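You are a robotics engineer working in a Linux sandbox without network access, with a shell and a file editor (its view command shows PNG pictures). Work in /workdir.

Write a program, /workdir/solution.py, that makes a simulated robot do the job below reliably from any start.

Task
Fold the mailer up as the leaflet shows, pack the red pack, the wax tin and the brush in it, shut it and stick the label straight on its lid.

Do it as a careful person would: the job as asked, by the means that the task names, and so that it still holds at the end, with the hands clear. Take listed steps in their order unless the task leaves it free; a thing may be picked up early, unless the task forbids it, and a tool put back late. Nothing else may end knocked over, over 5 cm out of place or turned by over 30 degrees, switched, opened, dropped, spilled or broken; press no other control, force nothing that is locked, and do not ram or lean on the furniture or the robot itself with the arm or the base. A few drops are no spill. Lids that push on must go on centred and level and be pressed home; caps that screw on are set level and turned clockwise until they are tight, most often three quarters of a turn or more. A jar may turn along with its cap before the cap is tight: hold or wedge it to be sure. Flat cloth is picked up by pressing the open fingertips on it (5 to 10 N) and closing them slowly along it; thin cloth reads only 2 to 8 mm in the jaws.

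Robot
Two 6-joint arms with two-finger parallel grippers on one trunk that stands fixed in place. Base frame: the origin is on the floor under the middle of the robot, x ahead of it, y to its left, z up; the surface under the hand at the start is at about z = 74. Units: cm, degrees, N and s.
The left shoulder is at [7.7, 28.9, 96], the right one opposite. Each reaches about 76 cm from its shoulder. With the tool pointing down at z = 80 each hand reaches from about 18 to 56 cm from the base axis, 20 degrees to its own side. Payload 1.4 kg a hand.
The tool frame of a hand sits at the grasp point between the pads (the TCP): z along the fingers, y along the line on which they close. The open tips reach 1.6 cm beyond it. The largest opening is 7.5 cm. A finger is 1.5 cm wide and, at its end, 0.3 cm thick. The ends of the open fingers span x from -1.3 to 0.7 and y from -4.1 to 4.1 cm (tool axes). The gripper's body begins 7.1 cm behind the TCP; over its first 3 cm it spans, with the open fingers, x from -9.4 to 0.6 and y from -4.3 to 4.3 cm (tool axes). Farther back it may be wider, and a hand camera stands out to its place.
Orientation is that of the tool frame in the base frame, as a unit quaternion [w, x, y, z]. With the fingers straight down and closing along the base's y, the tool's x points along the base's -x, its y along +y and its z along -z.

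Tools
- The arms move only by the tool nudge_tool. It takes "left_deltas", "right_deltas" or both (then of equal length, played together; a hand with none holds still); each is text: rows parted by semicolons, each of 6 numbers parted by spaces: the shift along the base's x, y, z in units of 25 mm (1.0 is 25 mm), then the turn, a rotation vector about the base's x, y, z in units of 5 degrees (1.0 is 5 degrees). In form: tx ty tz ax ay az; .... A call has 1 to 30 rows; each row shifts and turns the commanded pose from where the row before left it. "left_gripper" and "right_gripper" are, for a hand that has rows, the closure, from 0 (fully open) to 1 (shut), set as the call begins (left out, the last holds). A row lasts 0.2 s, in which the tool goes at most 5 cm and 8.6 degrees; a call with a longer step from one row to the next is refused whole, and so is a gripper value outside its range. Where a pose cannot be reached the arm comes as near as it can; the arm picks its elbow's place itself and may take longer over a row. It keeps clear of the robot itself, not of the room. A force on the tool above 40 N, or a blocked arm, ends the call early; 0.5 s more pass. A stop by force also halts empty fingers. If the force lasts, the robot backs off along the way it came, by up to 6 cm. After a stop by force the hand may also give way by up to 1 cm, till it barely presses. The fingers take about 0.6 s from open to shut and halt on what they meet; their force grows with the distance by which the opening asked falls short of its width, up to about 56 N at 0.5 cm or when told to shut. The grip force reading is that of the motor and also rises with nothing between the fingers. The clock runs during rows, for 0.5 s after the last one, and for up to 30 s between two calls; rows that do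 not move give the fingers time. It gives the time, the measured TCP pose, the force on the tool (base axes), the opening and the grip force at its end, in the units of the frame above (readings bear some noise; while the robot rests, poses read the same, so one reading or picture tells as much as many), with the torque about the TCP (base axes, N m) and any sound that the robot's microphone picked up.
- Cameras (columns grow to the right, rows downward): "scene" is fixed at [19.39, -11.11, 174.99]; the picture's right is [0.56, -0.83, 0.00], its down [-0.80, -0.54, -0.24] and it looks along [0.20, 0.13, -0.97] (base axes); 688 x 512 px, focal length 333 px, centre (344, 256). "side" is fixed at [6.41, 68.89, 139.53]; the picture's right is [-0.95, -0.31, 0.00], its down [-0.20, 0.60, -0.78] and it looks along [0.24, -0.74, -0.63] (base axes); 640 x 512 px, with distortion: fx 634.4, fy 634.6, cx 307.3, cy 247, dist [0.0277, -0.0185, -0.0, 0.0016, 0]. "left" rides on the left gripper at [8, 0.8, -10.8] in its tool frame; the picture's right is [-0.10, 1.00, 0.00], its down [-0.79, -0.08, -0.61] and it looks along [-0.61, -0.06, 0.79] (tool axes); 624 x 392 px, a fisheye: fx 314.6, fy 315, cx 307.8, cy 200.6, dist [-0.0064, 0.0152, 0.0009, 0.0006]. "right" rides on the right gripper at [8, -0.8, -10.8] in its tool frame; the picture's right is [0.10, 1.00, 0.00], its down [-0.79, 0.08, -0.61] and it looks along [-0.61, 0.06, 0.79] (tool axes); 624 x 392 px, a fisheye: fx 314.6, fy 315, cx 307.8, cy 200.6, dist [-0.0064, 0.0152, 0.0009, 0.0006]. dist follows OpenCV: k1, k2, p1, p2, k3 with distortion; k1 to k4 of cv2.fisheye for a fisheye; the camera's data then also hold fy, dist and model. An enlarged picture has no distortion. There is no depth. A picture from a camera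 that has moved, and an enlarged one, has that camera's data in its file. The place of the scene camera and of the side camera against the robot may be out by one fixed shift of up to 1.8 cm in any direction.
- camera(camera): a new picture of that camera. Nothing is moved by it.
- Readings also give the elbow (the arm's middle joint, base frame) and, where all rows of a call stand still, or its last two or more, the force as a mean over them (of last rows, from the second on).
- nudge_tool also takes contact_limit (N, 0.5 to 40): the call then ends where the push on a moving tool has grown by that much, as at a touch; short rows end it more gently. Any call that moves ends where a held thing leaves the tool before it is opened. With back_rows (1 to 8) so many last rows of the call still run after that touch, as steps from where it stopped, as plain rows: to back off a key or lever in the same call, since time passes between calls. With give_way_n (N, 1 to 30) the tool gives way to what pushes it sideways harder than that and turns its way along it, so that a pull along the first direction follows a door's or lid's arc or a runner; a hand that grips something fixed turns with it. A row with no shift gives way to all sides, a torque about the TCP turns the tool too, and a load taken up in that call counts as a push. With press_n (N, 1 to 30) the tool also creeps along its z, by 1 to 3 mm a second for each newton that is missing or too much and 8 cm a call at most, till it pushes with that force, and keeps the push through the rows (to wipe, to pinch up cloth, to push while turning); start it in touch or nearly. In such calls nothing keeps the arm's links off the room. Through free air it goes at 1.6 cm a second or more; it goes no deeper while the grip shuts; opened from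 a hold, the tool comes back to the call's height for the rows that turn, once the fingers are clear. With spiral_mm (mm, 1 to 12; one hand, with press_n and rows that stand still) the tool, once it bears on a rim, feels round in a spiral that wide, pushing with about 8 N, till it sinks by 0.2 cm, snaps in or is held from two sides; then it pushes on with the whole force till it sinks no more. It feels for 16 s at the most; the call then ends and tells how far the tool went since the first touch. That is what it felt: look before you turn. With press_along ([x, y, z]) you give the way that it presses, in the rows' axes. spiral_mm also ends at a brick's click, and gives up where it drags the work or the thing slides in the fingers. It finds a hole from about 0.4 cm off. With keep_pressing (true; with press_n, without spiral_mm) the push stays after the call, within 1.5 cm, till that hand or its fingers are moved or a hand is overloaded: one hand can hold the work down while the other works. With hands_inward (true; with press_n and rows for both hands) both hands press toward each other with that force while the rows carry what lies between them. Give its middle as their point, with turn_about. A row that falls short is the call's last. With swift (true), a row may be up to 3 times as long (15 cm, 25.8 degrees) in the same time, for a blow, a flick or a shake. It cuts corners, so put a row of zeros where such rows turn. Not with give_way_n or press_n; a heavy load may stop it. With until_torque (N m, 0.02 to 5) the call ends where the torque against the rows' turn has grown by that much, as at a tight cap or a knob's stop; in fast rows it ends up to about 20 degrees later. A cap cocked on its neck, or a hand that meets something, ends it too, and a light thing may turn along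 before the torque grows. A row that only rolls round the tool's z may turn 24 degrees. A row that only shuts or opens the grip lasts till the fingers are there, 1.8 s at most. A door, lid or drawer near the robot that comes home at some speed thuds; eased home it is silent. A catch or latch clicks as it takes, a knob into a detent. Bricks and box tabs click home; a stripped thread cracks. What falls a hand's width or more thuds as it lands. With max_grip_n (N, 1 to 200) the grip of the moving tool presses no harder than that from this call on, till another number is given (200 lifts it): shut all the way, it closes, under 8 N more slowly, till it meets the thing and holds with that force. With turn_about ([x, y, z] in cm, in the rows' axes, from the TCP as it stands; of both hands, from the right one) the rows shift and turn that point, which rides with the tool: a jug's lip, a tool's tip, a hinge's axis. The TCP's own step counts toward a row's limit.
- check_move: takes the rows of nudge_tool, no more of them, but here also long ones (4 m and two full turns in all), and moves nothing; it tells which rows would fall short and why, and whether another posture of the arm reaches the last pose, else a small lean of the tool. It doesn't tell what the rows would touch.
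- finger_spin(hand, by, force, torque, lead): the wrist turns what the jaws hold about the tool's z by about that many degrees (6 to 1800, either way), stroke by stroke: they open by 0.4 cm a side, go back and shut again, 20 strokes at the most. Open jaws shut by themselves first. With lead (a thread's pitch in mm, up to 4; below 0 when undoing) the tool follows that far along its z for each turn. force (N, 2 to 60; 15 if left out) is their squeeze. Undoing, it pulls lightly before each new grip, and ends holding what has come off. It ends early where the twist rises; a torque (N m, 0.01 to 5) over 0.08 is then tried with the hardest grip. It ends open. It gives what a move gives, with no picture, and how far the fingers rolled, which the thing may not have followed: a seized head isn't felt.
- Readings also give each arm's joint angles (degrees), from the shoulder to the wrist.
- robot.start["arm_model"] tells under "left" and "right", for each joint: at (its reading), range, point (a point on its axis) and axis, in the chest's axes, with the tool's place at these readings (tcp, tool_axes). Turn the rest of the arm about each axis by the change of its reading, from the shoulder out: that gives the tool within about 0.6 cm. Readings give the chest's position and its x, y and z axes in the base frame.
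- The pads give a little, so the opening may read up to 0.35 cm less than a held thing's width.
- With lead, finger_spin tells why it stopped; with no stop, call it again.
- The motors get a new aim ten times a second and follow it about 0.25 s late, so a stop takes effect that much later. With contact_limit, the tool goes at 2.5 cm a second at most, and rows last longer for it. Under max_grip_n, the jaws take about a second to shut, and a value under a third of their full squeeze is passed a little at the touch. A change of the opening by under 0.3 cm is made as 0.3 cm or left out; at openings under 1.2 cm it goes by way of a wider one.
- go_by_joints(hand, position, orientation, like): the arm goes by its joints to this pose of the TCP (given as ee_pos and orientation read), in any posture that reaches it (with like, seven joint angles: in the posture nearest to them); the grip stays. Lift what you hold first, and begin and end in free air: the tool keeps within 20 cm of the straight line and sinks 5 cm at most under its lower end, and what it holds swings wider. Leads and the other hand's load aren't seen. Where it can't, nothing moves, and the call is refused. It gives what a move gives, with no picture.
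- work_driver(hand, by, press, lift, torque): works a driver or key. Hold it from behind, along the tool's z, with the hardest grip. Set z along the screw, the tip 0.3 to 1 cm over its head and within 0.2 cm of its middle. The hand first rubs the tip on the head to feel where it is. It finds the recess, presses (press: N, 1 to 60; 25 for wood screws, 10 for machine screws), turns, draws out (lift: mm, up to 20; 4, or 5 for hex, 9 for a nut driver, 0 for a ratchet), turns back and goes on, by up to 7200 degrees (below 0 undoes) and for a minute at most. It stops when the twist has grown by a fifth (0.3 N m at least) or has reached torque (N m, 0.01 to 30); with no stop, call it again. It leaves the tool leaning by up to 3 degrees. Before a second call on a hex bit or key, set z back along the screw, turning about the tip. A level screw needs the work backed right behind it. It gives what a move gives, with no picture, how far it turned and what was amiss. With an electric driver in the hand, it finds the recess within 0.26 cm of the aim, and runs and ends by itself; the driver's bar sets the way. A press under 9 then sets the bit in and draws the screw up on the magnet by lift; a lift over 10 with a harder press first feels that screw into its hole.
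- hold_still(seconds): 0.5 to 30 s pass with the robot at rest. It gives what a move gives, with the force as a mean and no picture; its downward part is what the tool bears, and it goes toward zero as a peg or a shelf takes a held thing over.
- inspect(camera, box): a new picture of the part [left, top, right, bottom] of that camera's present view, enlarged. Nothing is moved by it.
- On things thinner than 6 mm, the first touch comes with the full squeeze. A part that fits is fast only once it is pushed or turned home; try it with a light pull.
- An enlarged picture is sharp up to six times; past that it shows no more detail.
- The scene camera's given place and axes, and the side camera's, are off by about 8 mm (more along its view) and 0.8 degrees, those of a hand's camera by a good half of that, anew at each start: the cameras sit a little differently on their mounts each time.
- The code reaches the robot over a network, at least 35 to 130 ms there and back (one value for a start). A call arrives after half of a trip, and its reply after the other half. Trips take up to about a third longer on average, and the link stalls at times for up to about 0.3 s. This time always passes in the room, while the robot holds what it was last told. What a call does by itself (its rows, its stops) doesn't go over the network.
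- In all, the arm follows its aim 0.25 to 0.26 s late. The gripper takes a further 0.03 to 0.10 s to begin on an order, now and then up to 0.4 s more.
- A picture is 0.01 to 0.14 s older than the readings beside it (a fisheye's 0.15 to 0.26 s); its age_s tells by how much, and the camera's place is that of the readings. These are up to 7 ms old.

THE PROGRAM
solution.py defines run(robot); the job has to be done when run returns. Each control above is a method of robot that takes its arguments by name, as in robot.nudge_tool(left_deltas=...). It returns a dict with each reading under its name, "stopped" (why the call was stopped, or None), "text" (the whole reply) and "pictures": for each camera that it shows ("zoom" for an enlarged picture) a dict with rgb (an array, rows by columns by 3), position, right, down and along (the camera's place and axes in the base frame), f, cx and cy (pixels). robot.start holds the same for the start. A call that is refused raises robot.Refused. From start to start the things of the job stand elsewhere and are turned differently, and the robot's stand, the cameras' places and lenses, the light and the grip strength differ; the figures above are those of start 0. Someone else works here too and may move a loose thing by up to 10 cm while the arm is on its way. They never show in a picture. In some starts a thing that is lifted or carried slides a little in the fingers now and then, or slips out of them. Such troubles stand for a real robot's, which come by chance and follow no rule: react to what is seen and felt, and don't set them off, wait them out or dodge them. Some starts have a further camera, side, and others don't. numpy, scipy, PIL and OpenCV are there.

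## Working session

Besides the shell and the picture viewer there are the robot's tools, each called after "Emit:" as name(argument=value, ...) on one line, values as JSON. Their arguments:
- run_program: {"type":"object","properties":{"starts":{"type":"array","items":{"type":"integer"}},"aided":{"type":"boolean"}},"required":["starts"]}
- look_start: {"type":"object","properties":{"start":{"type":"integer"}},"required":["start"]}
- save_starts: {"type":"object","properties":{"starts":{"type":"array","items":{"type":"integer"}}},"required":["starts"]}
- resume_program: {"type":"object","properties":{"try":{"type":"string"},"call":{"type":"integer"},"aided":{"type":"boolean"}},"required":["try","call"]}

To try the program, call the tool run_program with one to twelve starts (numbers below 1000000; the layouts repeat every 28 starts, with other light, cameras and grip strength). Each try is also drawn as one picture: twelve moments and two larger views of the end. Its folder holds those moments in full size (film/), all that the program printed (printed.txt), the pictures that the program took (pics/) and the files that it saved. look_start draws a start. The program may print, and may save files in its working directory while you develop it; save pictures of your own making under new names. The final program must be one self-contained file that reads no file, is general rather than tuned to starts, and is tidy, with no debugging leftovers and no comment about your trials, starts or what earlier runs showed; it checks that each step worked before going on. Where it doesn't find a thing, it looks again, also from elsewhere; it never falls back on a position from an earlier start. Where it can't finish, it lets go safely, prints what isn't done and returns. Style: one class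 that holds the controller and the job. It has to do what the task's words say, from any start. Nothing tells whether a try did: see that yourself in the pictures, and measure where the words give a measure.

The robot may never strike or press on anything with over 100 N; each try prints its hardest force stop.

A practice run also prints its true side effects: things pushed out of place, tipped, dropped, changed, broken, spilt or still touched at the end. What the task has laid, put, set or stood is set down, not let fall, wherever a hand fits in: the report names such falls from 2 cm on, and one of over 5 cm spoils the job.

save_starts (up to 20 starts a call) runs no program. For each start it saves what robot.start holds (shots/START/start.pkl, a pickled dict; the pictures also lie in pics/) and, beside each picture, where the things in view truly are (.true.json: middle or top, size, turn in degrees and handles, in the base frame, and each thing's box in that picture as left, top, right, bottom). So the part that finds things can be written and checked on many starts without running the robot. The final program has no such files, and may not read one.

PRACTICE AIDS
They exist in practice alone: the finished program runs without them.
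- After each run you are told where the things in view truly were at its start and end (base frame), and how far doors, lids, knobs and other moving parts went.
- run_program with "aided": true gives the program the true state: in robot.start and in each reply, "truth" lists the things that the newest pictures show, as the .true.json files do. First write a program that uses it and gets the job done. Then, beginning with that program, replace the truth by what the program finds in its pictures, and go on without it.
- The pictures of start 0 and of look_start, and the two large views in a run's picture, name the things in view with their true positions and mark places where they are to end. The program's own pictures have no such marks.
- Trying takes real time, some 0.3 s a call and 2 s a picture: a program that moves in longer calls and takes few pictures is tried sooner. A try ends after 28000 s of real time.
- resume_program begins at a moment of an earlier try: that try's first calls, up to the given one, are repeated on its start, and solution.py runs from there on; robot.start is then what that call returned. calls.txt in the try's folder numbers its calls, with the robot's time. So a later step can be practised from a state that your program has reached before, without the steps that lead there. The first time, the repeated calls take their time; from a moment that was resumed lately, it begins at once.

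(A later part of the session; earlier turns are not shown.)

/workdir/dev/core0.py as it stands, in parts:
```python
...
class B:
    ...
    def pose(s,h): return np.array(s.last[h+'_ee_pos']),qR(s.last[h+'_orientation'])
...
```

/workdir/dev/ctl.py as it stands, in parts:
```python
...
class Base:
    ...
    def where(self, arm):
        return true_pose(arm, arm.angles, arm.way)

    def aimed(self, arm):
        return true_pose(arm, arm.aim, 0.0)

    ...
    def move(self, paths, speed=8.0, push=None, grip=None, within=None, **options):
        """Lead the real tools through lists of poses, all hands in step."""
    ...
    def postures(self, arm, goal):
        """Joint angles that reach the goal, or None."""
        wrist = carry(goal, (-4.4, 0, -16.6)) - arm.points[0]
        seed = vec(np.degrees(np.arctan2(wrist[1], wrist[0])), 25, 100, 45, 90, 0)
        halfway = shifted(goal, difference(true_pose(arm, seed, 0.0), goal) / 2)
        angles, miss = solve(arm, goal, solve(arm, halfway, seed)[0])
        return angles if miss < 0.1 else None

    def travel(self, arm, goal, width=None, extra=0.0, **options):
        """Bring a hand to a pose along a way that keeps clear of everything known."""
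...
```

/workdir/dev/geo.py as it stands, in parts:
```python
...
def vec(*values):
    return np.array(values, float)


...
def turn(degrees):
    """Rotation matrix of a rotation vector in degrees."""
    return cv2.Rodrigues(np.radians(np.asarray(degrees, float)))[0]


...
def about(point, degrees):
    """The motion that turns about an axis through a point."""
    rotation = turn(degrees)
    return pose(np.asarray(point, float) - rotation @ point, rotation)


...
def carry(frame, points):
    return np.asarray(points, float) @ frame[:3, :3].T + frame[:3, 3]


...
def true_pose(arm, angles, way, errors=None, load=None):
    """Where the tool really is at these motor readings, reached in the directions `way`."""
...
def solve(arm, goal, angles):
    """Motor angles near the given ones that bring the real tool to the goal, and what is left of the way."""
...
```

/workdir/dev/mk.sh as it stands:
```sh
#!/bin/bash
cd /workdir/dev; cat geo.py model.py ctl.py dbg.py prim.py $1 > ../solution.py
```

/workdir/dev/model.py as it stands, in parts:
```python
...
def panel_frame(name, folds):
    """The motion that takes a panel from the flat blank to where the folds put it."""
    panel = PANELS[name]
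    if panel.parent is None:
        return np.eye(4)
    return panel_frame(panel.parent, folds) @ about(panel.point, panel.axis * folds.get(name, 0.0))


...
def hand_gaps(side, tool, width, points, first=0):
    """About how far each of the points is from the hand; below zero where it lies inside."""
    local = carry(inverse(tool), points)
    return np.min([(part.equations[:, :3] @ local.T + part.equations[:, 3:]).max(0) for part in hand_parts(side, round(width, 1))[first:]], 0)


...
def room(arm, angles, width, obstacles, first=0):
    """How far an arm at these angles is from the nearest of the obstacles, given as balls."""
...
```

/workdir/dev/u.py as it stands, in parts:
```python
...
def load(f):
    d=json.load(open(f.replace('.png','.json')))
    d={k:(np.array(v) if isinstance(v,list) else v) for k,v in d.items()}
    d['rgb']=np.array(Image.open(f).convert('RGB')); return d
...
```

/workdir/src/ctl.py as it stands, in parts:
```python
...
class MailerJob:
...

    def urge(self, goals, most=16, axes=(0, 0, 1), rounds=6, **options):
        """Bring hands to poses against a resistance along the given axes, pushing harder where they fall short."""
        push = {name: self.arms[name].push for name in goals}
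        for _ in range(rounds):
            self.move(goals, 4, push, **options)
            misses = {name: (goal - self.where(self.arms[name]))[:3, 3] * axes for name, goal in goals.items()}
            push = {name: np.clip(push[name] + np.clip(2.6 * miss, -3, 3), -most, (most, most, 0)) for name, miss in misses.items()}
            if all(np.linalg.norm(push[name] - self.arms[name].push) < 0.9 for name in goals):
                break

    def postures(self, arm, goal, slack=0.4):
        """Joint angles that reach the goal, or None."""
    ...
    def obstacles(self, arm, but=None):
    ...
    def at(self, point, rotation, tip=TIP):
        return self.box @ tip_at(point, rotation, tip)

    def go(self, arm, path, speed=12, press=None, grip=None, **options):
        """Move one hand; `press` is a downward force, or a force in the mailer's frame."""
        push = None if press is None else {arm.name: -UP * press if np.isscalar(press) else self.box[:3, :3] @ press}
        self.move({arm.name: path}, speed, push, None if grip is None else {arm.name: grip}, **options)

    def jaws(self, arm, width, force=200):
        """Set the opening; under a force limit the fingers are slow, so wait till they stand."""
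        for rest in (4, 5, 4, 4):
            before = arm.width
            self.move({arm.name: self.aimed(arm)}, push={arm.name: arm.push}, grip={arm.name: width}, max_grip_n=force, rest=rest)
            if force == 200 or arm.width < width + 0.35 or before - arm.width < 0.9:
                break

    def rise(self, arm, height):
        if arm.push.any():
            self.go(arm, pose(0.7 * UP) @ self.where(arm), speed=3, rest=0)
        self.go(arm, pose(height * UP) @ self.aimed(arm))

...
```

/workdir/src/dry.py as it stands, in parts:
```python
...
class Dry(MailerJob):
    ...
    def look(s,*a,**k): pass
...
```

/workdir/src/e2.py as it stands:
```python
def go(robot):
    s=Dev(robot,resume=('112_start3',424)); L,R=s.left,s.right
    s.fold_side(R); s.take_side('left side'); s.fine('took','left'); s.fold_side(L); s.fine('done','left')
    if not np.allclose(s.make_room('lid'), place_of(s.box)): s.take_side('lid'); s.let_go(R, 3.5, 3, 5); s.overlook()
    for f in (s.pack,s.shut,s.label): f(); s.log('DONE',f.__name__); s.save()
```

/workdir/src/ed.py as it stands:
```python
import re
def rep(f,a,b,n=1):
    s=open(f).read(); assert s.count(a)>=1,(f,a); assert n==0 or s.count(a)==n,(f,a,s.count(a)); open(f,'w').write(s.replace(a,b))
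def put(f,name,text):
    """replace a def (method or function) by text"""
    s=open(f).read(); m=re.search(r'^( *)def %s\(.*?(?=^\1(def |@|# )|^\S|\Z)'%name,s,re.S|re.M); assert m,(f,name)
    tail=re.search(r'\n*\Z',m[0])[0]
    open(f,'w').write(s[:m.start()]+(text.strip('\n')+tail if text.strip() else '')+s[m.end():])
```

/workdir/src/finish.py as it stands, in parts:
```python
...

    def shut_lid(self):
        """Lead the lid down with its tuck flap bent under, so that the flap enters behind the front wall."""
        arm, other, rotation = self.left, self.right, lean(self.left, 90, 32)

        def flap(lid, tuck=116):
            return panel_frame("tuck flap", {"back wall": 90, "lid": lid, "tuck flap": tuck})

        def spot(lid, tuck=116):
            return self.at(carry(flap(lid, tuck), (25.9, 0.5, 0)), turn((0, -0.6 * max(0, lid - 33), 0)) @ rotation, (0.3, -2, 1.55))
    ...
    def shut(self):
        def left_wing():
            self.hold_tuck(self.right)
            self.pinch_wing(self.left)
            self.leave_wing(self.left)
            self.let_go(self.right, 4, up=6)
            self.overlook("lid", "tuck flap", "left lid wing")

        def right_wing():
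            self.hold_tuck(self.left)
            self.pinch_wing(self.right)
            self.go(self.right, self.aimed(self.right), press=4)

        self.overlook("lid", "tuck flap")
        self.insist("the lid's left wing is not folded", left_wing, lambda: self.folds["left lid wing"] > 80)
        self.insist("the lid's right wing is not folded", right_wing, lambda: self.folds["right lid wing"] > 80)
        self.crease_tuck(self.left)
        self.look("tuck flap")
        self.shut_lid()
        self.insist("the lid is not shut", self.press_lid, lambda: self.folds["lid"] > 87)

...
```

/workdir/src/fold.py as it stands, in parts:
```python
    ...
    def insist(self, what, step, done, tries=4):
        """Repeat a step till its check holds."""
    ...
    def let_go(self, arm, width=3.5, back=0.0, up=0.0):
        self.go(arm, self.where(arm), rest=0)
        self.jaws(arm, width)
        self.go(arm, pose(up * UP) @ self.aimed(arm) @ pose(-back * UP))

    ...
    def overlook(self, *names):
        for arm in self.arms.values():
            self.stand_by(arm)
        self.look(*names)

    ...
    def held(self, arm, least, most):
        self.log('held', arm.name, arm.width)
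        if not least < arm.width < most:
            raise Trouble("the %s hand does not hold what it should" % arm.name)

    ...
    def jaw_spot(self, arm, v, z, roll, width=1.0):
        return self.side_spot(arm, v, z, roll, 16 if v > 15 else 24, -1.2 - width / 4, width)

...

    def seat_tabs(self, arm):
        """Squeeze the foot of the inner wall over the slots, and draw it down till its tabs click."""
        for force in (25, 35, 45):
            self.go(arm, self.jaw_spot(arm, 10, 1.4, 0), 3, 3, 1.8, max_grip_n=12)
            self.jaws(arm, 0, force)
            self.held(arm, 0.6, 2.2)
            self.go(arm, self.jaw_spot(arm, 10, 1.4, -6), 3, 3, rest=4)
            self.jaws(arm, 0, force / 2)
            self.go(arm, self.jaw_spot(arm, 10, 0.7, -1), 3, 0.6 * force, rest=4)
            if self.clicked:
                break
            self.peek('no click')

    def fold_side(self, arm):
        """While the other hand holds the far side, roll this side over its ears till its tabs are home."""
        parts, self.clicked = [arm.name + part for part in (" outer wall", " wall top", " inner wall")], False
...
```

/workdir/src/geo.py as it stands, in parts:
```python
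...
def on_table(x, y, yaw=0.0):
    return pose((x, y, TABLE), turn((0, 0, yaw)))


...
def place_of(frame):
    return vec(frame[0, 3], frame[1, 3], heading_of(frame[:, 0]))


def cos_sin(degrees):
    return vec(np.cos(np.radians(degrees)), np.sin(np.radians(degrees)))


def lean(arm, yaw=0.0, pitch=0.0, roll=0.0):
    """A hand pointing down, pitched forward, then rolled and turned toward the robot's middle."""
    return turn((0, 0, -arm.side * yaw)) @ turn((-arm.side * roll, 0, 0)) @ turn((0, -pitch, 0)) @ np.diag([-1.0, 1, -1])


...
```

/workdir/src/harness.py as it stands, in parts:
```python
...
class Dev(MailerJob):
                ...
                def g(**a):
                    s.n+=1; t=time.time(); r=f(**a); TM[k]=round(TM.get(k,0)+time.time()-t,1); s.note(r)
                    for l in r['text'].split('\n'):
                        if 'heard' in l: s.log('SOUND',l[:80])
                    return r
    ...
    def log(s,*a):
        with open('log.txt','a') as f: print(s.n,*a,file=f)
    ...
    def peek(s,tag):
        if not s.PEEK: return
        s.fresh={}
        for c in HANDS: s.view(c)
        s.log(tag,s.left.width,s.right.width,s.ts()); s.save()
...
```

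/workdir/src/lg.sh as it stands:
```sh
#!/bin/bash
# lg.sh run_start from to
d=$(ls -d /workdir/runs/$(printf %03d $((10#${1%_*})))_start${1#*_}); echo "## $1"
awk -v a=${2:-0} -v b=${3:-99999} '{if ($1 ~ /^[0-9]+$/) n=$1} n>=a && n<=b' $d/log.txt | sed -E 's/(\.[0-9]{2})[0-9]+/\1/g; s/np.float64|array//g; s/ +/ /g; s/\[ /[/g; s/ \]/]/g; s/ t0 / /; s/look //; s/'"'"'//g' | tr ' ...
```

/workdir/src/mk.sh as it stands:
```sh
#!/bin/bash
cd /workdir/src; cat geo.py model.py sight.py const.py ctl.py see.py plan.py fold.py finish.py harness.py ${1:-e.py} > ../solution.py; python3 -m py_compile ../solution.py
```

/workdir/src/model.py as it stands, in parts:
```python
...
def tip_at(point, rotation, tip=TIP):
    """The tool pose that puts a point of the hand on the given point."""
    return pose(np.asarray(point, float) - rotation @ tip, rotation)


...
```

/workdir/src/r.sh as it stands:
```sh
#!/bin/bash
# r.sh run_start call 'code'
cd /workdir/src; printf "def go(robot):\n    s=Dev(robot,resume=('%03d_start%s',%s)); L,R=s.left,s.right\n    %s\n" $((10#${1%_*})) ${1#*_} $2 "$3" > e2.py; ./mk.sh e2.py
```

```bash
cd /workdir; grep -l "L=90" runs/0[78]*/printed.txt; for r in $(ls -d runs/07[5-9]_start11 runs/08[0-4]_start11); do echo "== $r $(grep -c 'TF=' $r/printed.txt) $(tail -1 $r/printed.txt | cut -c1-80)"; done
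```

```text
runs/082_start11/printed.txt
runs/083_start11/printed.txt
runs/084_start11/printed.txt
runs/085_start11/printed.txt
runs/086_start11/printed.txt
runs/087_start11/printed.txt
== runs/075_start11 8 SAVE shut call 672
== runs/076_start11 0 
== runs/077_start11 11 SAVE shut call 732
== runs/078_start11 9 TROUBLE Trouble('tuck flap 41.7') [('go', 734), ('need', 697)] tuck(b,L); b.save
== runs/079_start11 11 TROUBLE Trouble('tuck flap 72.7') [('go', 736), ('shut', 729), ('need', 694)] sh
== runs/080_start11 4 TROUBLE Trouble('the right arm cannot reach [ 39. -11.  83.] [ 13.  41. 158. -86
== runs/081_start11 5 SAVE shut call 732
== runs/082_start11 1 {'name': 'label feeder', 'centre': [43.4, 39.3, 77.7], 'size': [12.0, 11.8, 7.5]
== runs/083_start11 1 SAVE lifted call 751
== runs/084_start11 1 TROUBLE Trouble('the left arm cannot reach [38. -3. 91.]') [('go', 743), ('trave
```

```bash
cd /workdir; for r in 079 080 081; do echo "== $r";  grep -v "^ *[lr] \[" runs/${r}_start11/printed.txt | grep -v "TIGHT\|SAVE" | cut -c1-90 | tr '\n' '|'; echo; done; sed -n '/^def tuck/,/^def go/p' runs/081_start11/solution.py | cut -c1-210 | head -48
```

```text
== 079
 616 (39.0 -3.0 0.1 y3 t0) BW=90 FW=90 LLW=97 RFE=90 RIW=98 RLW=172 ROW=90 RWT=82 TF=27|e60 [-5.41 -0.28 -5.89] 0.3 628 (39.0 -3.0 0.1 y3 t0) LWT=81 L=2 TF=54|e98 [-0.64 -0.03 -7.9 ] 0.0 633 (39.0 -3.0 0.2 y3 t0) TF=108|alone 640 (39.1 -2.9 0.1 y3 t0) LBE=90 L=7 RLW=104 TF=110|roof 644 (39.1 -2.9 0.4 y3 t2) TF=115|t20 [-1.36 -0.07 -0.94] 0.3 653 (38.7 -2.9 0.1 y3 t0) L=12 TF=113|t35 [-2.71 -0.14 -2.76] 0.0 659 (38.7 -2.9 0.1 y3 t0) LIW=98 LOW=90 L=33 TF=106|t50 [-0. -0. -0.] -0.1 665 (40.6 -3.0 0.1 y5 t0) LFE=90 L=52 TF=94|t60 [-0.85 -0.04 -1.48] 0.3 671 (40.8 -3.0 0.1 y5 t0) L=62 TF=92|t70 [-0.71 -0.04 -1.95] -0.7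 676 (40.8 -2.9 0.1 y5 t0) L=77 TF=78|free 682 (41.4 -3.3 0.1 y6 t0) L=48 TF=73|TROUBLE Trouble('tuck flap 72.7') [('go', 736), ('shut', 729), ('need', 694)] shut(b,L,R);|
== 080
 636 (39.0 -3.0 0.2 y3 t0) BW=90 LLW=97 L=2 RBE=90 RFE=90 RIW=98 RLW=172 ROW=90 RWT=82 TF=|swept 641 (39.1 -3.0 0.8 y3 t6) FW=90 LWT=81 L=9 TF=116|rest 645 (39.1 -2.9 0.2 y2 t0) L=-0 TF=64|lid [ 11.7   29.54 151.16 -59.24  29.88 -83.66] 652 (38.5 -2.9 0.1 y1 t0) LIW=98 LOW=90 L=|pushed [ 3.21  0.06 -1.54] 0.2 665 (39.0 -3.0 0.1 y-1 t0) LFE=90 L=52 TF=103|t58 669 (39.3 -3.1 0.1 y-3 t0) L=56|t64 673 (39.4 -3.1 0.1 y-4 t0) L=59|TROUBLE Trouble('the right arm cannot reach [ 39. -11.  83.] [ 13.  41. 158. -86.  34. -88|
== 081
 662 (38.7 -2.9 0.1 y3 t0) BW=91 FW=90 LIW=98 LLW=97 LWT=81 L=33 RIW=98 RLW=103 ROW=90 RWT|stop 670 (38.7 -2.9 0.1 y3 t0) LOW=90 L=35|t42 674 (40.2 -2.9 0.1 y3 t0) LFE=90 L=39 TF=115|t49 678 (40.2 -2.9 0.1 y3 t0) L=45|t55 682 (40.5 -2.9 0.1 y3 t0) L=48|t61 686 (40.7 -2.9 0.1 y3 t0) L=54 RFE=90|t66 690 (40.9 -3.0 0.1 y4 t0) L=56|t71 694 (41.3 -3.1 0.1 y4 t0) L=60|down 698 (41.4 -3.1 0.1 y4 t0) L=71 TF=111|[ 1.39 -0.15  8.78]|down 702 (40.1 -2.9 0.1 y3 t0) L=86 TF=94|free 707 (40.0 -2.8 0.1 y3 t0)|F4 715 (40.0 -2.8 0.1 y3 t0) L=89 TF=90|F10 719 (40.0 -2.8 0.1 y3 t0) RLW=105|F16 723 (40.0 -2.8 0.1 y3 t0) RLW=108|free 728 (40.0 -2.8 0.1 y3 t0) RLW=109|later 732 (40.0 -2.8 0.1 y3 t0)|
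def tuck(s,arm,v=2):
    sd=arm.side; R=O(arm,90,35); w=7.5; tip=(-.2,np.sign(R[0,1])*w/2*-1,1.55); P=lambda u,z:s.P((u,sd*v,17.1+z),R,tip); cams=(arm.name,'side','scene')
    G=s.aimed(arm); A=lambda t:s.box@about(vec(5.65,0,17.1),(0,-t,0))@inverse(s.box)@G; q=arm.aim
    for top in range(20,81,3):
        q,m=solve(arm,A(top+3),q)
        if m>.1 or q[2]>138: break
    s.go(arm,[A(t) for t in np.linspace(0,top,8)],speed=6); s.tr('bent %d'%top,*cams)
    s.go(arm,[A(t) for t in np.linspace(top,top/2,4)],speed=8); s.back_off(arm,3,5); s.tr('free',*cams); s.save('bent')
    Q=lambda a,r=3.4:P(5.65-r*cs(a)[1]+.5*cs(a)[0],r*cs(a)[0]+.6*cs(a)[1])
    s.travel(arm,P(5.3,5),w,max_grip_n=200,within=.3)
    for a in (40,65,90,115,135):
        m=s.guide(arm,[Q(a)]); s.tr('a%d %s %s'%(a,arm.push,m),*cams)
    s.go(arm,[P(2.3,0),P(2.5,5)],speed=8); s.tr('rest',*cams)
def shut(s,arm,other,th=114,d=3.3):
    cams=(arm.name,'side','scene'); R=O(arm,90,32); w=2*d*cs(th/2)[0]+.4; tip=(.3,-np.sign(R[0,1])*w/2,1.55)
    P=lambda t,e=th:s.P(carry(panel_frame('tuck flap',{'back wall':90,'lid':t,'tuck flap':e}),(22.6+d,arm.side*.5,0)),Ry(-max(0,t-33))@R,tip)
    s.travel(arm,P(0,5),w,within=.3)
    for e in (60,98):
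        m=s.guide(arm,[P(0,e-20),P(0,e)]); s.tr('e%d %s %.1f'%(e,arm.push,m),*cams)
    s.back_off(other,5.4,7); s.see('alone',other.name,*cams); s.save('alone')
    s.guide(arm,[P(0)]); s.tr('roof',*cams)
    for t in (20,35,50,60,70):
        m=s.guide(arm,[P(t-7),P(t)]); s.tr('t%d %s %.1f'%(t,arm.push,m),*cams)
    s.save('in'); s.go(arm,s.where(arm)); s.jaws(arm,6); s.up(arm,5); s.see('free',*cams)
    need(s,'tuck flap',88)
    Q=lambda z:s.P((-2.5,0,z),O(arm,30,20))
    s.travel(arm,Q(15),0); s.go(arm,Q(6.8),speed=4)
    for F in (4,10): s.go(arm,Q(6.6),push=-UP*F); s.tr('F%d'%F,*cams)
    s.up(arm,8); s.see('free',*cams)
def go(robot):
```

```bash
cd /workdir/src; sed -n 90,156p model.py; cat dry.py t6.py
```

```text
def hand_gaps(side, tool, width, points, first=0):
    """About how far each of the points is from the hand; below zero where it lies inside."""
    local = carry(inverse(tool), points)
    return np.min([(part.equations[:, :3] @ local.T + part.equations[:, 3:]).max(0) for part in hand_parts(side, round(width, 1))[first:]], 0)


def clearance(side, tool, width, points, first=0):
    return hand_gaps(side, tool, width, points, first).min()


def hand_corners(side, tool, width, first=0):
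    return carry(tool, np.vstack([part.points for part in hand_parts(side, round(width, 1))[first:]]))


def balls(points, radius=0.0):
    return np.c_[points, np.full(len(points), radius)]


def arm_balls(arm, angles):
    """Balls that cover the links from the shoulder to the wrist."""
    tool, places, axes = chain(arm, angles)
    wrist = carry(tool, (-4.4, 0, -16.6))
    return balls(np.vstack([np.linspace(places[1], places[2], 6), np.linspace(places[2], places[3], 8),
                            (places[3] + wrist) / 2, wrist - 5.5 * axes[4]]), 4.3)


def hand_balls(tool):
    """Balls that cover a hand."""
    return np.vstack([balls(carry(tool, block((-7, -2), (-4, 0, 3), -7.5)), 3.5), balls(carry(tool, block(-2, (-2, 2), -2)), 3.2),
                      balls(carry(tool, block((-4.4, 0, 3, 6, 9), 0, -12)), 2.8)])


def room(arm, angles, width, obstacles, first=0):
    """How far an arm at these angles is from the nearest of the obstacles, given as balls."""
    tool = true_pose(arm, angles, 0.0)
    links = arm_balls(arm, angles)[6:]
    gap = (cdist(links[:, :3], obstacles[:, :3]) - links[:, 3:] - obstacles[:, 3]).min()
    near = obstacles[np.linalg.norm(obstacles[:, :3] - carry(tool, (-1, 0, -9)), axis=1) - obstacles[:, 3] < 18]
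    if len(near):
        gap = min(gap, (hand_gaps(arm.side, tool, width, near[:, :3], first) - near[:, 3]).min())
    return min(gap, hand_corners(arm.side, tool, width, first)[:, 2].min() - TABLE, 4.0)


CHEST = block((16.5, 13), np.arange(-42, 42, 1.5), (79.2, 81.5, 84, 86.2))
ITEMS = ("red pack", "wax tin", "brush")
LABEL = block((-4.25, 4.25), (-2.5, 2.5), 0)
LABEL_SEAT = pose((-4.05, 0, 7.5))
# Corner points of the loose things, each in a frame on the table under its middle, and their foot's middle for the leaflet.
SOLIDS = {
    "red pack": block((-3.1, 3.1), (-2.25, 2.25), (0, 1.7)),
    "wax tin": np.array([(*2.5 * cos_sin(angle), z) for angle in range(0, 360, 20) for z in (0, 1.7)]),
    "brush": np.vstack([block((-3.5, 3.5), (-1.7, 1.7), (0, 1.0)), block((-3.1, 3.1), (-1.4, 1.4), 1.8)]),
    "label feeder": block((-5.9, 5.9), (-6, 6), (0, 7.5)),
    "leaflet": np.vstack([block(0, (-20, 20), 0), block(12, (-20, 20), 26.5)]),
}


@lru_cache(None)
def solid_points(name):
    """Points on and in a loose thing, about a centimetre apart."""
    corners = SOLIDS[name]
    if name == "leaflet":
        return np.linspace(np.linspace(*corners[:2], 25), np.linspace(*corners[2:], 25), 18).reshape(-1, 3)
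    grid = block(*(np.linspace(low, high, int(high - low) + 1) for low, high in zip(corners.min(0), corners.max(0))))
    faces = ConvexHull(corners).equations
    return np.vstack([corners, grid[np.abs((grid @ faces[:, :3].T + faces[:, 3]).max(1)) < 0.3]])
import sys,pickle,os; os.chdir('/workdir/tmp')
exec(open('/workdir/solution.py').read())
class Mock:
    class Refused(Exception): pass
    def __init__(s,n): s.start=pickle.load(open(f'/workdir/shots/{n}/start.pkl','rb'))
    def hold_still(s,seconds): return None
PL=block((16.5,14,11),np.arange(-42,42,1.5),(79.2,81.5,84,86.2))
class Dry(MailerJob):
    def __init__(s,n=11,fast=True):
        MailerJob.__init__(s,Mock(n)); s.fast=fast; s.reset()
    def reset(s): s.j3=0; s.gap=9; s.marg=99; s.tops=[]; s.path=[]
    def take(s,r): return r and MailerJob.take(s,r)
    def play(s,aims,push=None,grip=None,within=None,**k):
        for h,A in aims.items():
            a=s.arms[h]; a.aim=a.angles=A[-1]; a.width=max(0,(grip or {}).get(h,a.width)); a.push=(push or {}).get(h,np.zeros(3))
            for q in A[:0:-2]:
                T=true_pose(a,q,0.); s.j3=max(s.j3,q[2]); s.gap=min(s.gap,clearance(a.side,T,a.width,PL)); s.path.append((h,T,a.width,q))
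    def travel(s,a,goal,grip=None,*x,**k):
        if not s.fast: return MailerJob.travel(s,a,goal,grip,*x,**k)
        q=s.postures(a,goal)
        if q is None: raise Trouble('reach %s %s'%(a.name,goal[:3,3]))
        s.play({a.name:[a.aim,q]},grip=None if grip is None else {a.name:grip})
    def reach_of(s,*a): s.tops.append(MailerJob.reach_of(s,*a)); return s.tops[-1]
    def look(s,*a,**k): pass
    log=peek=held=look
from dry import *
import dry
sys.path.append('/workdir/dev'); from lay import truth
fr=lambda t:on_table(*t['centre'][:2],t['yaw']+90)
print(np.allclose(label_hold(40,-15,-1),turn((0,40,0))@turn((0,0,-15))@turn((-90,0,0))@turn((0,-90,0))@np.diag([-1.,1,-1])))
def mk(n,fast):
    s=Dry(n,fast); T=truth(n);  s.box=fr(T['mailer']); s.things={k:fr(T[k]) for k in ITEMS if k in T}; s.things['label feeder']=fr(T['label'])@pose((4,0,0)); s.things['leaflet']=on_table(61,0,15); s.bare=GRID[...,0]>20; return s
if sys.argv[1]=='l':
  for n in range(28):
    s=mk(n,True); s.box=on_table(39,-3,0); s.log=lambda *a:print(n,a[1][0],*a[2:6],a[6][2],end=' | ')
    try: s.plan_label()
    except Trouble: print(n,'NONE',end=' | ')
else:
  s=mk(int(sys.argv[1]),False)
  s.view=lambda *a:None; s.scan=lambda a:[]; dry.find_thing=lambda v,n,a:s.things[n]; dry.find_label=lambda *a:np.zeros(3); dry.fit_solid=lambda v,n,p:(s.things[n],1)
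  def look(*N):
    for n in N:
        if 'ear' in n or n=='front wall': s.folds[n]=min(s.folds[n]+40,90)
    if s.folds['back wall']<70: s.folds['back wall']=min(s.folds['back wall'],max(s.tops+[0])*.43 if s.tops and not N else 99)
    print(*N,place_of(s.box).round(),round(s.j3),round(s.gap,1),*np.round(s.tops),end=' | '); s.reset()
  s.look=look; s.park(s.left); s.park(s.right)
  try:
    for f in (s.fold_up,s.pack,s.shut,s.label): f(); print(f.__name__,time.process_time())
  except Trouble as e:
    print('\n',e,[f.name for f in traceback.extract_tb(e.__traceback__)])
    for a in s.arms.values():
        ob=s.obstacles(a); T=s.aimed(a); g=hand_gaps(a.side,T,7.5,ob[:,:3])-ob[:,3]; print(a.aim.round(),T[:3,3],room(a,a.aim,7.5,ob),g.min(),ob[g.argmin()])
```

```bash
cd /workdir/src; cat > p_.py <<'E'
from ed import *
put('ctl.py','guide','')
put('fold.py','seat_tabs','''
    def seat_tabs(self, arm):
        """Squeeze the foot of the inner wall over the slots, and draw it down till its tabs click."""
        for force in (28, 36, 45):
            self.go(arm, self.jaw_spot(arm, 10, 1.7, 10), 3, grip=1.8, max_grip_n=force)
            self.jaws(arm, 0, force)
            self.held(arm, 0.6, 3)
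            self.go(arm, self.jaw_spot(arm, 10, 1.7, -6), 3, grip=0, rest=4)
            self.log('squeezed', arm.width)
            self.jaws(arm, 0, force / 2 if arm.width < 1.3 else force)
            self.go(arm, self.jaw_spot(arm, 10, 0.7, -1), 3, 0.55 * force, rest=4)
            if self.clicked:
                break
            self.peek('no click')
''')
put('finish.py','shut_lid','''
    def roof_spot(self, lid, tuck, width=4.5):
        """The left hand astride the tuck flap's crease: one fingertip on the flap, the other behind the lid."""
        tilt = 0.6 * max(0, lid - 33)
        flap = panel_frame("tuck flap", {"back wall": 90, "lid": lid, "tuck flap": tuck})
        point = carry(flap, (22.6 + min(4.2, 4.9 * cos_sin(lid - tilt)[0] - 0.2), 0.5, 0))
        return self.at(point, turn((0, -tilt, 0)) @ lean(self.left, 90, 32), (0.3, -width / 2, 1.55))

    def lead_lid(self, stages, width=4.5):
        """Lead the lid and its flap through pairs of angles; the right hand feels how far the mailer gives way."""
        box, start = self.box, self.where(self.right)
        for lid, tuck in stages:
            self.box = pose((self.where(self.right) - start)[:3, 3] * (1, 1, 0)) @ box
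            self.urge({"left": self.roof_spot(lid, tuck, width)}, 8, (1, 1, 1), 2, grip={"left": width}, max_grip_n=200)
            self.folds.update({"lid": lid, "tuck flap": min(tuck, 114)})
            self.peek('l%d %d %s %s' % (lid, tuck, self.left.push.round(), (self.where(self.left) - self.aimed(self.left))[:3, 3].round(1)))

    def tuck_in(self):
        """Lead the lid down with its flap bent under, so that the flap enters behind the front wall."""
        arm, other = self.left, self.right

        def backstop(u):
            return self.at((u, -1, 4), lean(other, 90, 40), (0.3, 4.05, 1.55))

        lid, tuck = self.folds["lid"], self.folds["tuck flap"]
        self.travel(arm, self.roof_spot(lid, tuck - 25, 6.5), 6.5, within=0.3)
        self.lead_lid([(min(lid, 35), angle) for angle in np.linspace(tuck + 15, 114, 5)], 6.5)
        if other.width < 2:
            self.let_go(other, 5.4, 7)
            self.folds["right lid wing"] = 100
        self.lead_lid([(angle, 116) for angle in np.arange(35, min(lid, 35) - 12, -12)[::-1]])
        self.look("lid")
        self.travel(other, backstop(8.5), 7.5, max_grip_n=200, within=0.3)
        self.go(other, backstop(6.2), 4)
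        self.lead_lid([(angle, 120) for angle in (42, 49, 55, 60, 65, 70)])
        self.go(arm, self.at((-0.5, 0.5, 7.2), lean(arm, 90, 32), (0.3, 3.5, 1.55)), 3, 5, 7)
        self.rise(arm, 7)
        self.folds.update({"lid": 80, "tuck flap": 95})
        self.go(other, backstop(9), 4)
        self.rise(other, 10)
        self.overlook("lid", "tuck flap")
''')
rep('finish.py','''        self.shut_lid()
''','''        self.insist("the tuck flap is not in", self.tuck_in, lambda: self.folds["lid"] > 70)
''')
put('ctl.py','urge','''
    def urge(self, goals, most=16, axes=(0, 0, 1), rounds=6, **options):
        """Bring hands to poses against a resistance along the given axes, pushing harder where they fall short."""
        push = {name: self.arms[name].push for name in goals}
        for _ in range(rounds):
            self.move(goals, 4, push, **options)
            misses = {name: (goal - self.where(self.arms[name]))[:3, 3] * axes for name, goal in goals.items()}
            push = {name: np.clip(push[name] + np.clip(2.6 * miss, -3, 3), -most, (most, most, 0)) for name, miss in misses.items()}
            if all(np.linalg.norm(push[name] - self.arms[name].push) < 0.9 for name in goals):
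                break
''')
E
python3 p_.py; ./mk.sh; grep -n -B3 "def urge" ctl.py; cat > t12.py <<'E'
from dry import *
import warnings; warnings.simplefilter('ignore')
s=Dry(3,False); s.__dict__.update(pickle.load(open('/workdir/runs/115_start3/state659.pkl','rb'))); s.left,s.right=s.arms.values()
try: s.tuck_in(); print('ok',s.j3,s.gap)
except Trouble as e:
    print(e,[(f.name,f.line) for f in traceback.extract_tb(e.__traceback__)][1])
    a=s.right; ob=s.obstacles(a)
    for q in (a.aim,s.postures(a,s.at((8.5, -1, 4), lean(a, 90, 40), (0.3, 4.05, 1.55)))):
        T=true_pose(a,q,0.); g=hand_gaps(a.side,T,7.5,ob[:,:3])-ob[:,3]; print(q.round(),T[:3,3],room(a,q,7.5,ob),g.min(),ob[g.argmin()])
    print(place_of(s.things['leaflet']))
E
python3 t12.py
```

```text
146-                break
147-            self.send(orders)
148-
149:    def urge(self, goals, most=16, axes=(0, 0, 1), rounds=6, **options):
the left arm cannot reach [47. -5. 97.] ('tuck_in', '')
[  3.  29. 112.  27.  24. -77.] [ 44.09 -14.27  85.97] 1.0564656775398817 1.0564656775398817 [ 41.55 -14.04  94.68   0.15]
[ 18.  48.  83.  31.  53. -63.] [51.63 -8.54 79.38] 0.4652066043782218 0.4652066043782218 [44.64 -8.76 86.75  0.15]
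[72.27  9.38 -5.  ]
```

```bash
cd /workdir/src; cat > p_.py <<'E'
from ed import *
rep('finish.py','lean(self.left, 90, 32), (0.3, -width','lean(self.left, 90, 40 - lid / 9), (0.3, -width')
E
python3 p_.py; ./mk.sh; python3 t12.py
```

```text
ok 111.87362815305956 8.673075876042333
```

```bash
cd /workdir/src; ./r.sh 115_3 659 "s.insist('tuck', s.tuck_in, lambda: s.folds['lid'] > 70,1); s.insist('shut', s.press_lid, lambda: s.folds['lid'] > 87); s.log('DONE shut'); s.save(); s.label()"
```

```text
(no output)
```

Emit:
resume_program(try="115_start3", call=659, aided=true)

```text
start 3: the program ran to its end; ended at 1216 s after 77 calls; force stops 0; side effects: none; picture: runs/116_start3/film.png
truly, at the start (base frame, cm): mailer middle [42.1, 8.6, 74.2], turned -94.0 degrees; red pack middle [34.1, -25.9, 74.8], turned -70.0 degrees; mailer inside top [42.5, 8.6, 74.3], turned -94.0 degrees; wax tin middle [60.7, -16.7, 74.8], turned -27.0 degrees; brush middle [45.8, -23.2, 74.9], turned 109.0 degrees; label middle [43.4, 37.8, 81.5], turned -65.0 degrees; mailer front wall middle [33.3, 9.3, 74.2], turned to 0.0 degrees (shut 90.0, open 0.0); mailer left front ear middle [34.3, 21.2, 74.2], turned to -0.0 degrees (shut 90.0, open 0.0); mailer right inner wall middle [40.6, -11.2, 74.2], turned to 0.0 degrees (shut 90.0, open 0.0); mailer right front ear middle [32.5, -2.7, 74.2], turned to -0.0 degrees (shut 90.0, open 0.0); mailer right wall top middle [40.8, -7.8, 74.2], turned to 0.0 degrees (shut 90.0, open 0.0); mailer right outer wall middle [41.1, -4.3, 74.2], turned to -0.0 degrees (shut 90.0, open 0.0); mailer left outer wall middle [43.1, 21.6, 74.2], turned to -0.0 degrees (shut 90.0, open 0.0); mailer left wall top middle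 [43.3, 25.1, 74.2], turned to 0.0 degrees (shut 90.0, open 0.0); mailer left inner wall middle [43.6, 28.5, 74.2], turned to 0.0 degrees (shut 90.0, open 0.0); mailer right back ear middle [49.8, -4.0, 74.1], turned to 0.0 degrees (shut 90.0, open 0.0)
truly, at the end (base frame, cm): mailer middle [39.1, -5.7, 74.1], turned -101.0 degrees; red pack middle [40.3, 0.0, 75.1], turned -97.0 degrees; wax tin middle [39.5, -5.2, 75.1], turned -33.0 degrees; brush middle [38.6, -11.0, 75.2], turned 77.0 degrees; label middle [43.4, 37.8, 81.5], turned -65.0 degrees; mailer right lid wing middle [37.4, -13.7, 82.6], turned to 103.1 degrees (shut 90.0, open 0.0); mailer left lid wing middle [40.7, 2.6, 82.5], turned to 97.8 degrees (shut 90.0, open 0.0); mailer right wall top middle [37.3, -15.0, 80.5], turned to 81.5 degrees (shut 90.0, open 0.0); mailer left wall top middle [41.0, 3.7, 80.5], turned to 80.2 degrees (shut 90.0, open 0.0); mailer right outer wall middle [37.2, -15.3, 77.3], turned to 89.6 degrees (shut 90.0, open 0.0); mailer right back ear middle [40.3, -15.6, 77.1], turned to 89.5 degrees (shut 90.0, open 0.0); mailer right inner wall middle [37.3, -14.6, 77.5], turned to 97.8 degrees (shut 90.0, open 0.0); mailer left front ear middle [37.9, 4.3, 77.1], turned to 89.5 degrees (shut 90.0, open 0.0); mailer left outer wall middle [41.0, 4.0, 77.3], turned to 89.6 degrees (shut 90.0, open 0.0); mailer left inner wall middle [40.9, 3.3, 77.5], turned to 99.0 degrees (shut 90.0, open 0.0); mailer left back ear middle [44.0, 3.0, 77.1], turned to 89.5 degrees (shut 90.0, open 0.0)
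truly, parts that move: mailer front wall turns from 90 (shut) to 0 (open) degrees: 0 at the start, 0 to 91.1 on the way, 90.6 at the end; mailer left front ear turns from 90 (shut) to 0 (open) degrees: -0 at the start, -0 to 94.1 on the way, 89.5 at the end; mailer right inner wall turns from 90 (shut) to 0 (open) degrees: 0 at the start, 0 to 110.3 on the way, 97.8 at the end; mailer right front ear turns from 90 (shut) to 0 (open) degrees: -0 at the start, -0 to 99.8 on the way, 89.5 at the end; mailer right wall top turns from 90 (shut) to 0 (open) degrees: 0 at the start, 0 to 98.8 on the way, 81.5 at the end; mailer right outer wall turns from 90 (shut) to 0 (open) degrees: -0 at the start, -0 to 90.6 on the way, 89.6 at the end; mailer left outer wall turns from 90 (shut) to 0 (open) degrees: -0 at the start, -0 to 90.5 on the way, 89.6 at the end; mailer left wall top turns from 90 (shut) to 0 (open) degrees: 0 at the start, 0 to 99.4 on the way, 80.2 at the end
FAILED Trouble('tuck') [('go', 1932), ('insist', 1912), ('insist', 1209)]
{'nudge_tool': 124.2, 'camera': 23.6, 'inspect': 0.9, 'tr': 1} 3
```

```bash
cd /workdir/src; ./lg.sh 116_3
```

```text
## 116_3
664 l0 51 [-3. -1. -2.] [0.6 0.1 0.6] 6.47 0.49 [39.1 -5.9 -4.2] TF=44|668 l0 67 [-4. -1. -4.] [-0.7 -0.6 0.6] 6.47 0.49 [39.1 -5.9 -4.2] TF=67|672 l0 82 [-1. -0. -3.] [-1.1 -0.3 -0.4] 6.51 0.49 [39.1 -5.9 -4.2] TF=91|676 l0 98 [2. 1. -3.] [-0.8 -0.2 0.] 6.54 0.49 [39.1 -5.9 -4.2] TF=99|679 l0 114 [2. 1. -3.] [-0.3 0. -0.] 6.54 0.49 [39.1 -5.8 -4.2] TF=115|686 l-1 116 [0. 0. -1.] [0.3 0.1 -0.4] 5.28 5.42 [40.3 -5.8 -5.2] RLW=103|690 l11 116 [-3. -0. -2.] [0.6 -0.1 0.4] 5.28 5.42 [39.3 -6. -5.2] |694 l23 116 [-5. 0. -5.] [0.8 -0.2 1.4] 5.28 5.42 [38.5 -6.2 -5.2] L=2|698 l35 116 [-8. 1. -8.] [1.2 -0. 2.3]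 5.25 5.42 [38.5 -6.2 -5.2] L=6|701 [38.5 -6.2 -5.2] L?11/6|708 l42 120 [-5. -2. -5.] [-4.9 1.2 -2.] 4.62 7.49 [36. -5.1 -5.2] L=71 TF=68|712 l49 120 [-2. -4. -2.] [-2.4 -0.8 -0.8] 4.62 7.49 [38.1 -6.2 -2.2] L=67|716 l55 120 [1. -1. -1.] [-1.1 -0.8 -0.1] 4.62 7.49 [38.7 -6.1 -3.2] L=65 TF=82|720 l60 120 [3. 0. -1.] [-0.2 -0.1 -0.1] 4.62 7.49 [39.5 -5.6 -6.2] L=68 TF=90|723 l65 120 [3. 0. -1.] [-0.2 0. 0.1] 4.62 7.49 [39.8 -5.5 -8.2] L=70 TF=92|726 l70 120 [3. 0. -1.] [-0.1 0.2 0.2] 4.62 7.46 [40.2 -5.4 -10.2] L=73|736 [39.7 -5.4 -11.2] L=46 TF=69| Trouble tuck insist|
```

```bash
cd /workdir/src; cat > p_.py <<'E'
from ed import *
rep('finish.py','''        if other.width < 2:
''','''        self.lead_lid([(min(lid, 35), 116)])
        if other.width < 2:
''')
rep('finish.py','8, (1, 1, 1), 2, grip={"left": width}, max_grip_n=200)','6, (0.6, 0.6, 0.8), 2, grip={"left": width}, max_grip_n=9)')
rep('finish.py','min(4.2, 4.9 * cos_sin(lid - tilt)[0] - 0.2)','min(4, 4.9 * cos_sin(lid - tilt)[0] - 0.3)')
E
python3 p_.py; ./r.sh 115_3 659 "s.insist('tuck', s.tuck_in, lambda: s.folds['lid'] > 70,2); s.insist('shut', s.press_lid, lambda: s.folds['lid'] > 87); s.log('DONE shut'); s.save(); s.label()"
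```

```text
(no output)
```

Emit:
resume_program(try="115_start3", call=659, aided=true)

```text
start 3: the program ran to its end; ended at 1285 s after 155 calls; force stops 0; side effects: none; picture: runs/117_start3/film.png
truly, at the start (base frame, cm): mailer middle [42.1, 8.6, 74.2], turned -94.0 degrees; red pack middle [34.1, -25.9, 74.8], turned -70.0 degrees; mailer inside top [42.5, 8.6, 74.3], turned -94.0 degrees; wax tin middle [60.7, -16.7, 74.8], turned -27.0 degrees; brush middle [45.8, -23.2, 74.9], turned 109.0 degrees; label middle [43.4, 37.8, 81.5], turned -65.0 degrees; mailer front wall middle [33.3, 9.3, 74.2], turned to 0.0 degrees (shut 90.0, open 0.0); mailer left front ear middle [34.3, 21.2, 74.2], turned to -0.0 degrees (shut 90.0, open 0.0); mailer right inner wall middle [40.6, -11.2, 74.2], turned to 0.0 degrees (shut 90.0, open 0.0); mailer right front ear middle [32.5, -2.7, 74.2], turned to -0.0 degrees (shut 90.0, open 0.0); mailer right wall top middle [40.8, -7.8, 74.2], turned to 0.0 degrees (shut 90.0, open 0.0); mailer right outer wall middle [41.1, -4.3, 74.2], turned to -0.0 degrees (shut 90.0, open 0.0); mailer left outer wall middle [43.1, 21.6, 74.2], turned to -0.0 degrees (shut 90.0, open 0.0); mailer left wall top middle [43.3, 25.1, 74.2], turned to 0.0 degrees (shut 90.0, open 0.0); mailer left inner wall middle [43.6, 28.5, 74.2], turned to 0.0 degrees (shut 90.0, open 0.0); mailer right back ear middle [49.8, -4.0, 74.1], turned to 0.0 degrees (shut 90.0, open 0.0)
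truly, at the end (base frame, cm): mailer middle [40.7, -6.0, 74.1], turned -100.0 degrees; red pack middle [41.4, -0.5, 75.1], turned -95.0 degrees; mailer inside top [41.1, -6.1, 74.3], turned -100.0 degrees; wax tin middle [40.7, -5.6, 75.1], turned -31.0 degrees; brush middle [40.0, -11.7, 75.2], turned 82.0 degrees; label middle [43.4, 37.8, 81.5], turned -65.0 degrees; mailer right lid wing middle [39.2, -14.0, 82.5], turned to 103.1 degrees (shut 90.0, open 0.0); mailer right wall top middle [39.1, -15.4, 80.5], turned to 81.5 degrees (shut 90.0, open 0.0); mailer left lid wing middle [42.0, 2.3, 82.4], turned to 97.9 degrees (shut 90.0, open 0.0); mailer left wall top middle [42.3, 3.4, 80.5], turned to 80.2 degrees (shut 90.0, open 0.0); mailer right outer wall middle [39.0, -15.7, 77.3], turned to 89.6 degrees (shut 90.0, open 0.0); mailer right inner wall middle [39.1, -15.0, 77.5], turned to 97.7 degrees (shut 90.0, open 0.0); mailer left outer wall middle [42.4, 3.7, 77.3], turned to 89.6 degrees (shut 90.0, open 0.0); mailer left inner wall middle [42.3, 3.0, 77.5], turned to 99.0 degrees (shut 90.0, open 0.0); mailer tuck flap middle [35.4, -5.1, 87.1], turned to 55.6 degrees (shut 90.0, open 0.0); mailer lid middle [42.1, -6.2, 84.1], turned to 46.7 degrees (shut 90.0, open 0.0)
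truly, parts that move: mailer front wall turns from 90 (shut) to 0 (open) degrees: 0 at the start, 0 to 91.1 on the way, 90.7 at the end; mailer left front ear turns from 90 (shut) to 0 (open) degrees: -0 at the start, -0 to 89.5 on the way, 89.5 at the end; mailer right inner wall turns from 90 (shut) to 0 (open) degrees: 0 at the start, 0 to 97.8 on the way, 97.7 at the end; mailer right front ear turns from 90 (shut) to 0 (open) degrees: -0 at the start, -0 to 89.5 on the way, 89.5 at the end; mailer right wall top turns from 90 (shut) to 0 (open) degrees: 0 at the start, 0 to 81.5 on the way, 81.5 at the end; mailer right outer wall turns from 90 (shut) to 0 (open) degrees: -0 at the start, -0 to 89.6 on the way, 89.6 at the end; mailer left outer wall turns from 90 (shut) to 0 (open) degrees: -0 at the start, -0 to 89.7 on the way, 89.6 at the end; mailer left wall top turns from 90 (shut) to 0 (open) degrees: 0 at the start, 0 to 80.2 on the way, 80.2 at the end
FAILED Trouble('tuck') [('go', 1933), ('insist', 1913), ('insist', 1209)]
{'nudge_tool': 206.5, 'camera': 47.7, 'inspect': 1.7, 'tr': 1} 6
```

```bash
cd /workdir/src; ./lg.sh 117_3
```

```text
## 117_3
664 l0 51 [-2. -1. -1.] [0.7 0.4 0.4] 6.47 0.49 [39.1 -5.9 -4.2] TF=46|668 l0 67 [-3. -1. -3.] [0.8 0.4 0.7] 6.47 0.49 [39.1 -5.9 -4.2] TF=56|672 l0 82 [-3. -1. -4.] [-0.1 -0.1 0.4] 6.47 0.49 [39.1 -5.9 -4.2] TF=82|676 l0 98 [-2. -1. -6.] [-0.7 -0.2 0.2] 6.51 0.49 [39.1 -5.9 -4.2] TF=97|680 l0 114 [1. -1. -3.] [-1.3 -0. -2.3] 6.54 0.49 [39.1 -5.8 -4.2] TF=58|684 l0 116 [1. -1. -1.] [-0. -0.1 -0.7] 4.41 0.49 [39.3 -5.8 -5.2] TF=45|691 l-1 116 [1. -1. -0.] [0.2 -0.4 -0.2] 4.41 5.35 [39.4 -5.6 -4.2] RLW=104|695 l11 116 [-0. -0. -1.] [0.6 -0.3 0.3] 4.41 5.35 [39.2 -5.7 -5.2] L=3|699 l23 116 [-1. 0. -2.] [0.6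 -0.3 0.6] 4.44 5.35 [38. -5.8 -4.2] |703 l35 116 [-3. 1. -5.] [0.9 -0.4 1.4] 4.51 5.35 [37.4 -6. -4.2] L=5 TF=52|706 [37.4 -6. -4.2] s0.81 TF?115/52 L?10/5|713 l42 120 [-5. 1. -6.] [1.2 -0.3 1.6] 4.62 7.46 [36.6 -5.9 -5.2] L=11|717 l49 120 [-6. 2. -6.] [1. -0.6 2.] 4.65 7.46 [35.8 -5.8 -5.2] L=16|720 l55 120 [-6. 2. -6.] [0.8 -0.6 2.4] 4.65 7.46 [35.7 -5.8 -5.2] L=20|723 l60 120 [-6. 2. -6.] [0.7 -0.6 2.6] 4.65 7.46 [35.6 -5.8 -5.2] L=23|727 l65 120 [-6. 3. -6.] [0.7 -0.6 2.8] 4.65 7.46 [35.5 -5.9 -5.2] L=26|731 l70 120 [-6. 4. -6.] [0.7 -0.6 3.1] 4.69 7.46 [35.5 -5.9 -5.2] L=28|742 [35.4 -5.3 -6.2] L=12|746 l11 64 [0. 0. 0.] [0. 0.1 0.3] 6.58 7.46 [35.4 -5.3 -6.2] L=17 TF=55|750 l11 77 [0. -0. -1.] [-0.1 0.1 0.4] 6.58 7.46 [35.4 -5.3 -6.2] TF=64|754 l11 89 [1. -0. -2.] [-0.3 0.1 0.2] 6.58 7.46 [35.4 -5.3 -6.2] L=21 TF=81|758 l11 101 [2. -0. -3.] [-0.2 -0.2 0.2] 6.61 7.46 [36.1 -5.5 -5.2] L=24 TF=91|761 l11 114 [2. -0. -3.] [0. -0.2 0.1] 6.58 7.46 [38. -5.7 -5.2] TF=94|765 l11 116 [1. -1. -2.] [0.6 0.2 -0.1] 4.55 7.46 [39.5 -5.8 -5.2] L=29 TF=91|768 l11 116 [1. -1. -2.] [0.4 0.1 -0.1] 4.55 7.46 [39.5 -5.8 -5.2] TF=88|772 l23 116 [-1. -1. -3.] [0.4 0. 0.1] 4.58 7.46 [39.5 -5.8 -5.2] L=40 TF=76|775 l35 116 [-1. -1. -3.] [0.1 0.1 -0.2] 4.55 7.46 [39.5 -5.8 -5.2] L=54 TF=59|778 [39.5 -5.8 -5.2] s0.73 TF?114/59|787 l42 120 [2. -1. -2.] [-0.9 0.2 -0.5] 4.58 7.46 [40.8 -5.7 -7.2] L=58 TF=85|791 l49 120 [4. -1. -1.] [-0.1 -0.1 0.2] 4.58 7.42 [41.5 -5.9 -7.2] TF=96|795 l55 120 [4. -1. -2.] [-0.3 -0.1 0.4] 4.58 7.42 [41.6 -5.9 -8.2] L=60 TF=99|798 l60 120 [4. -1. -2.] [-0.1 0.1 0.2] 4.58 7.42 [42. -5.8 -9.2] L=65 TF=96|801 l65 120 [4. -1. -2.] [-0.4 0.1 0.2] 4.58 7.42 [42. -5.8 -9.2] L=69 TF=93|804 l70 120 [4. -1. -2.] [-0.5 0.1 0.1] 4.58 7.42 [42. -5.8 -9.2] L=73 TF=90|814 [41.3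 -5.7 -10.2] L=47 TF=56| Trouble tuck insist|
```

```bash
cd /workdir/src; cat > t12.py <<'E'
from dry import *
s=Dry(3,True); R=s.right; L=s.left; print(R.limits.ravel())
for p in (60,66,74,82):
  for yaw in (-15,0,15):
    o=[]
    for x,y in ((39,-4),(42,-4),(45,-4),(42,3),(42,-12)):
        s.box=on_table(x,y,yaw); G=tip_at((5.55,-7,13),lean(R,90,p),vec(-.5,0,1.55)); q=s.postures(R,s.box@G,.1); top=None
        if q is not None:
          for t in range(0,80,3):
            q2,m=solve(R,s.box@about(vec(5.65,0,6.45),(0,-t,0))@G,q)
            if m>.1: break
            q,top=q2,t
            if t<=72: k=q
        o.append('%s(%d,%d,%d,%d)'%(top,*k[2:]) if top else '-')
    print(p,yaw,*o)
E
python3 t12.py
```

```text
[-144.  169.  -84.  114.    6.  171.  -84.   84.    6.  174. -114.  114.]
60 -15 54(168,-84,71,-64) 54(162,-81,63,-66) 57(157,-81,62,-68) 60(155,-84,85,-65) 57(167,-84,44,-77)
60 0 60(162,-83,41,-79) 63(156,-83,40,-81) 66(149,-83,40,-82) 63(150,-84,55,-75) 72(155,-84,18,-98)
60 15 75(151,-81,21,-97) 78(144,-73,20,-98) - 72(140,-83,33,-87) -
66 -15 51(167,-84,59,-64) 54(162,-84,57,-66) 57(156,-84,55,-69) 54(155,-84,68,-61) 57(164,-84,35,-78)
66 0 60(159,-83,32,-80) 63(153,-82,31,-82) 66(146,-81,31,-83) 60(148,-81,44,-73) 75(153,-79,15,-101)
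66 15 78(146,-68,13,-104) 78(139,-61,13,-105) - 75(137,-80,24,-88) -
74 -15 45(163,-84,42,-60) 48(157,-84,39,-62) 54(153,-84,43,-66) 48(152,-84,54,-56) 57(160,-84,22,-79)
74 0 60(154,-82,21,-81) 66(147,-84,18,-85) 69(141,-84,19,-85) 60(144,-84,33,-72) 30(119,26,16,-114)
74 15 6(78,70,19,-114) - - 78(131,-74,14,-90) -
82 -15 39(159,-84,31,-53) 42(153,-84,29,-55) 48(148,-84,30,-60) 42(149,-84,45,-50) 57(155,-84,12,-79)
82 0 63(149,-84,9,-84) 69(141,-84,8,-87) 72(135,-84,9,-87) 57(140,-84,23,-68) -
82 15 - - - 78(125,-64,6,-96) -
```

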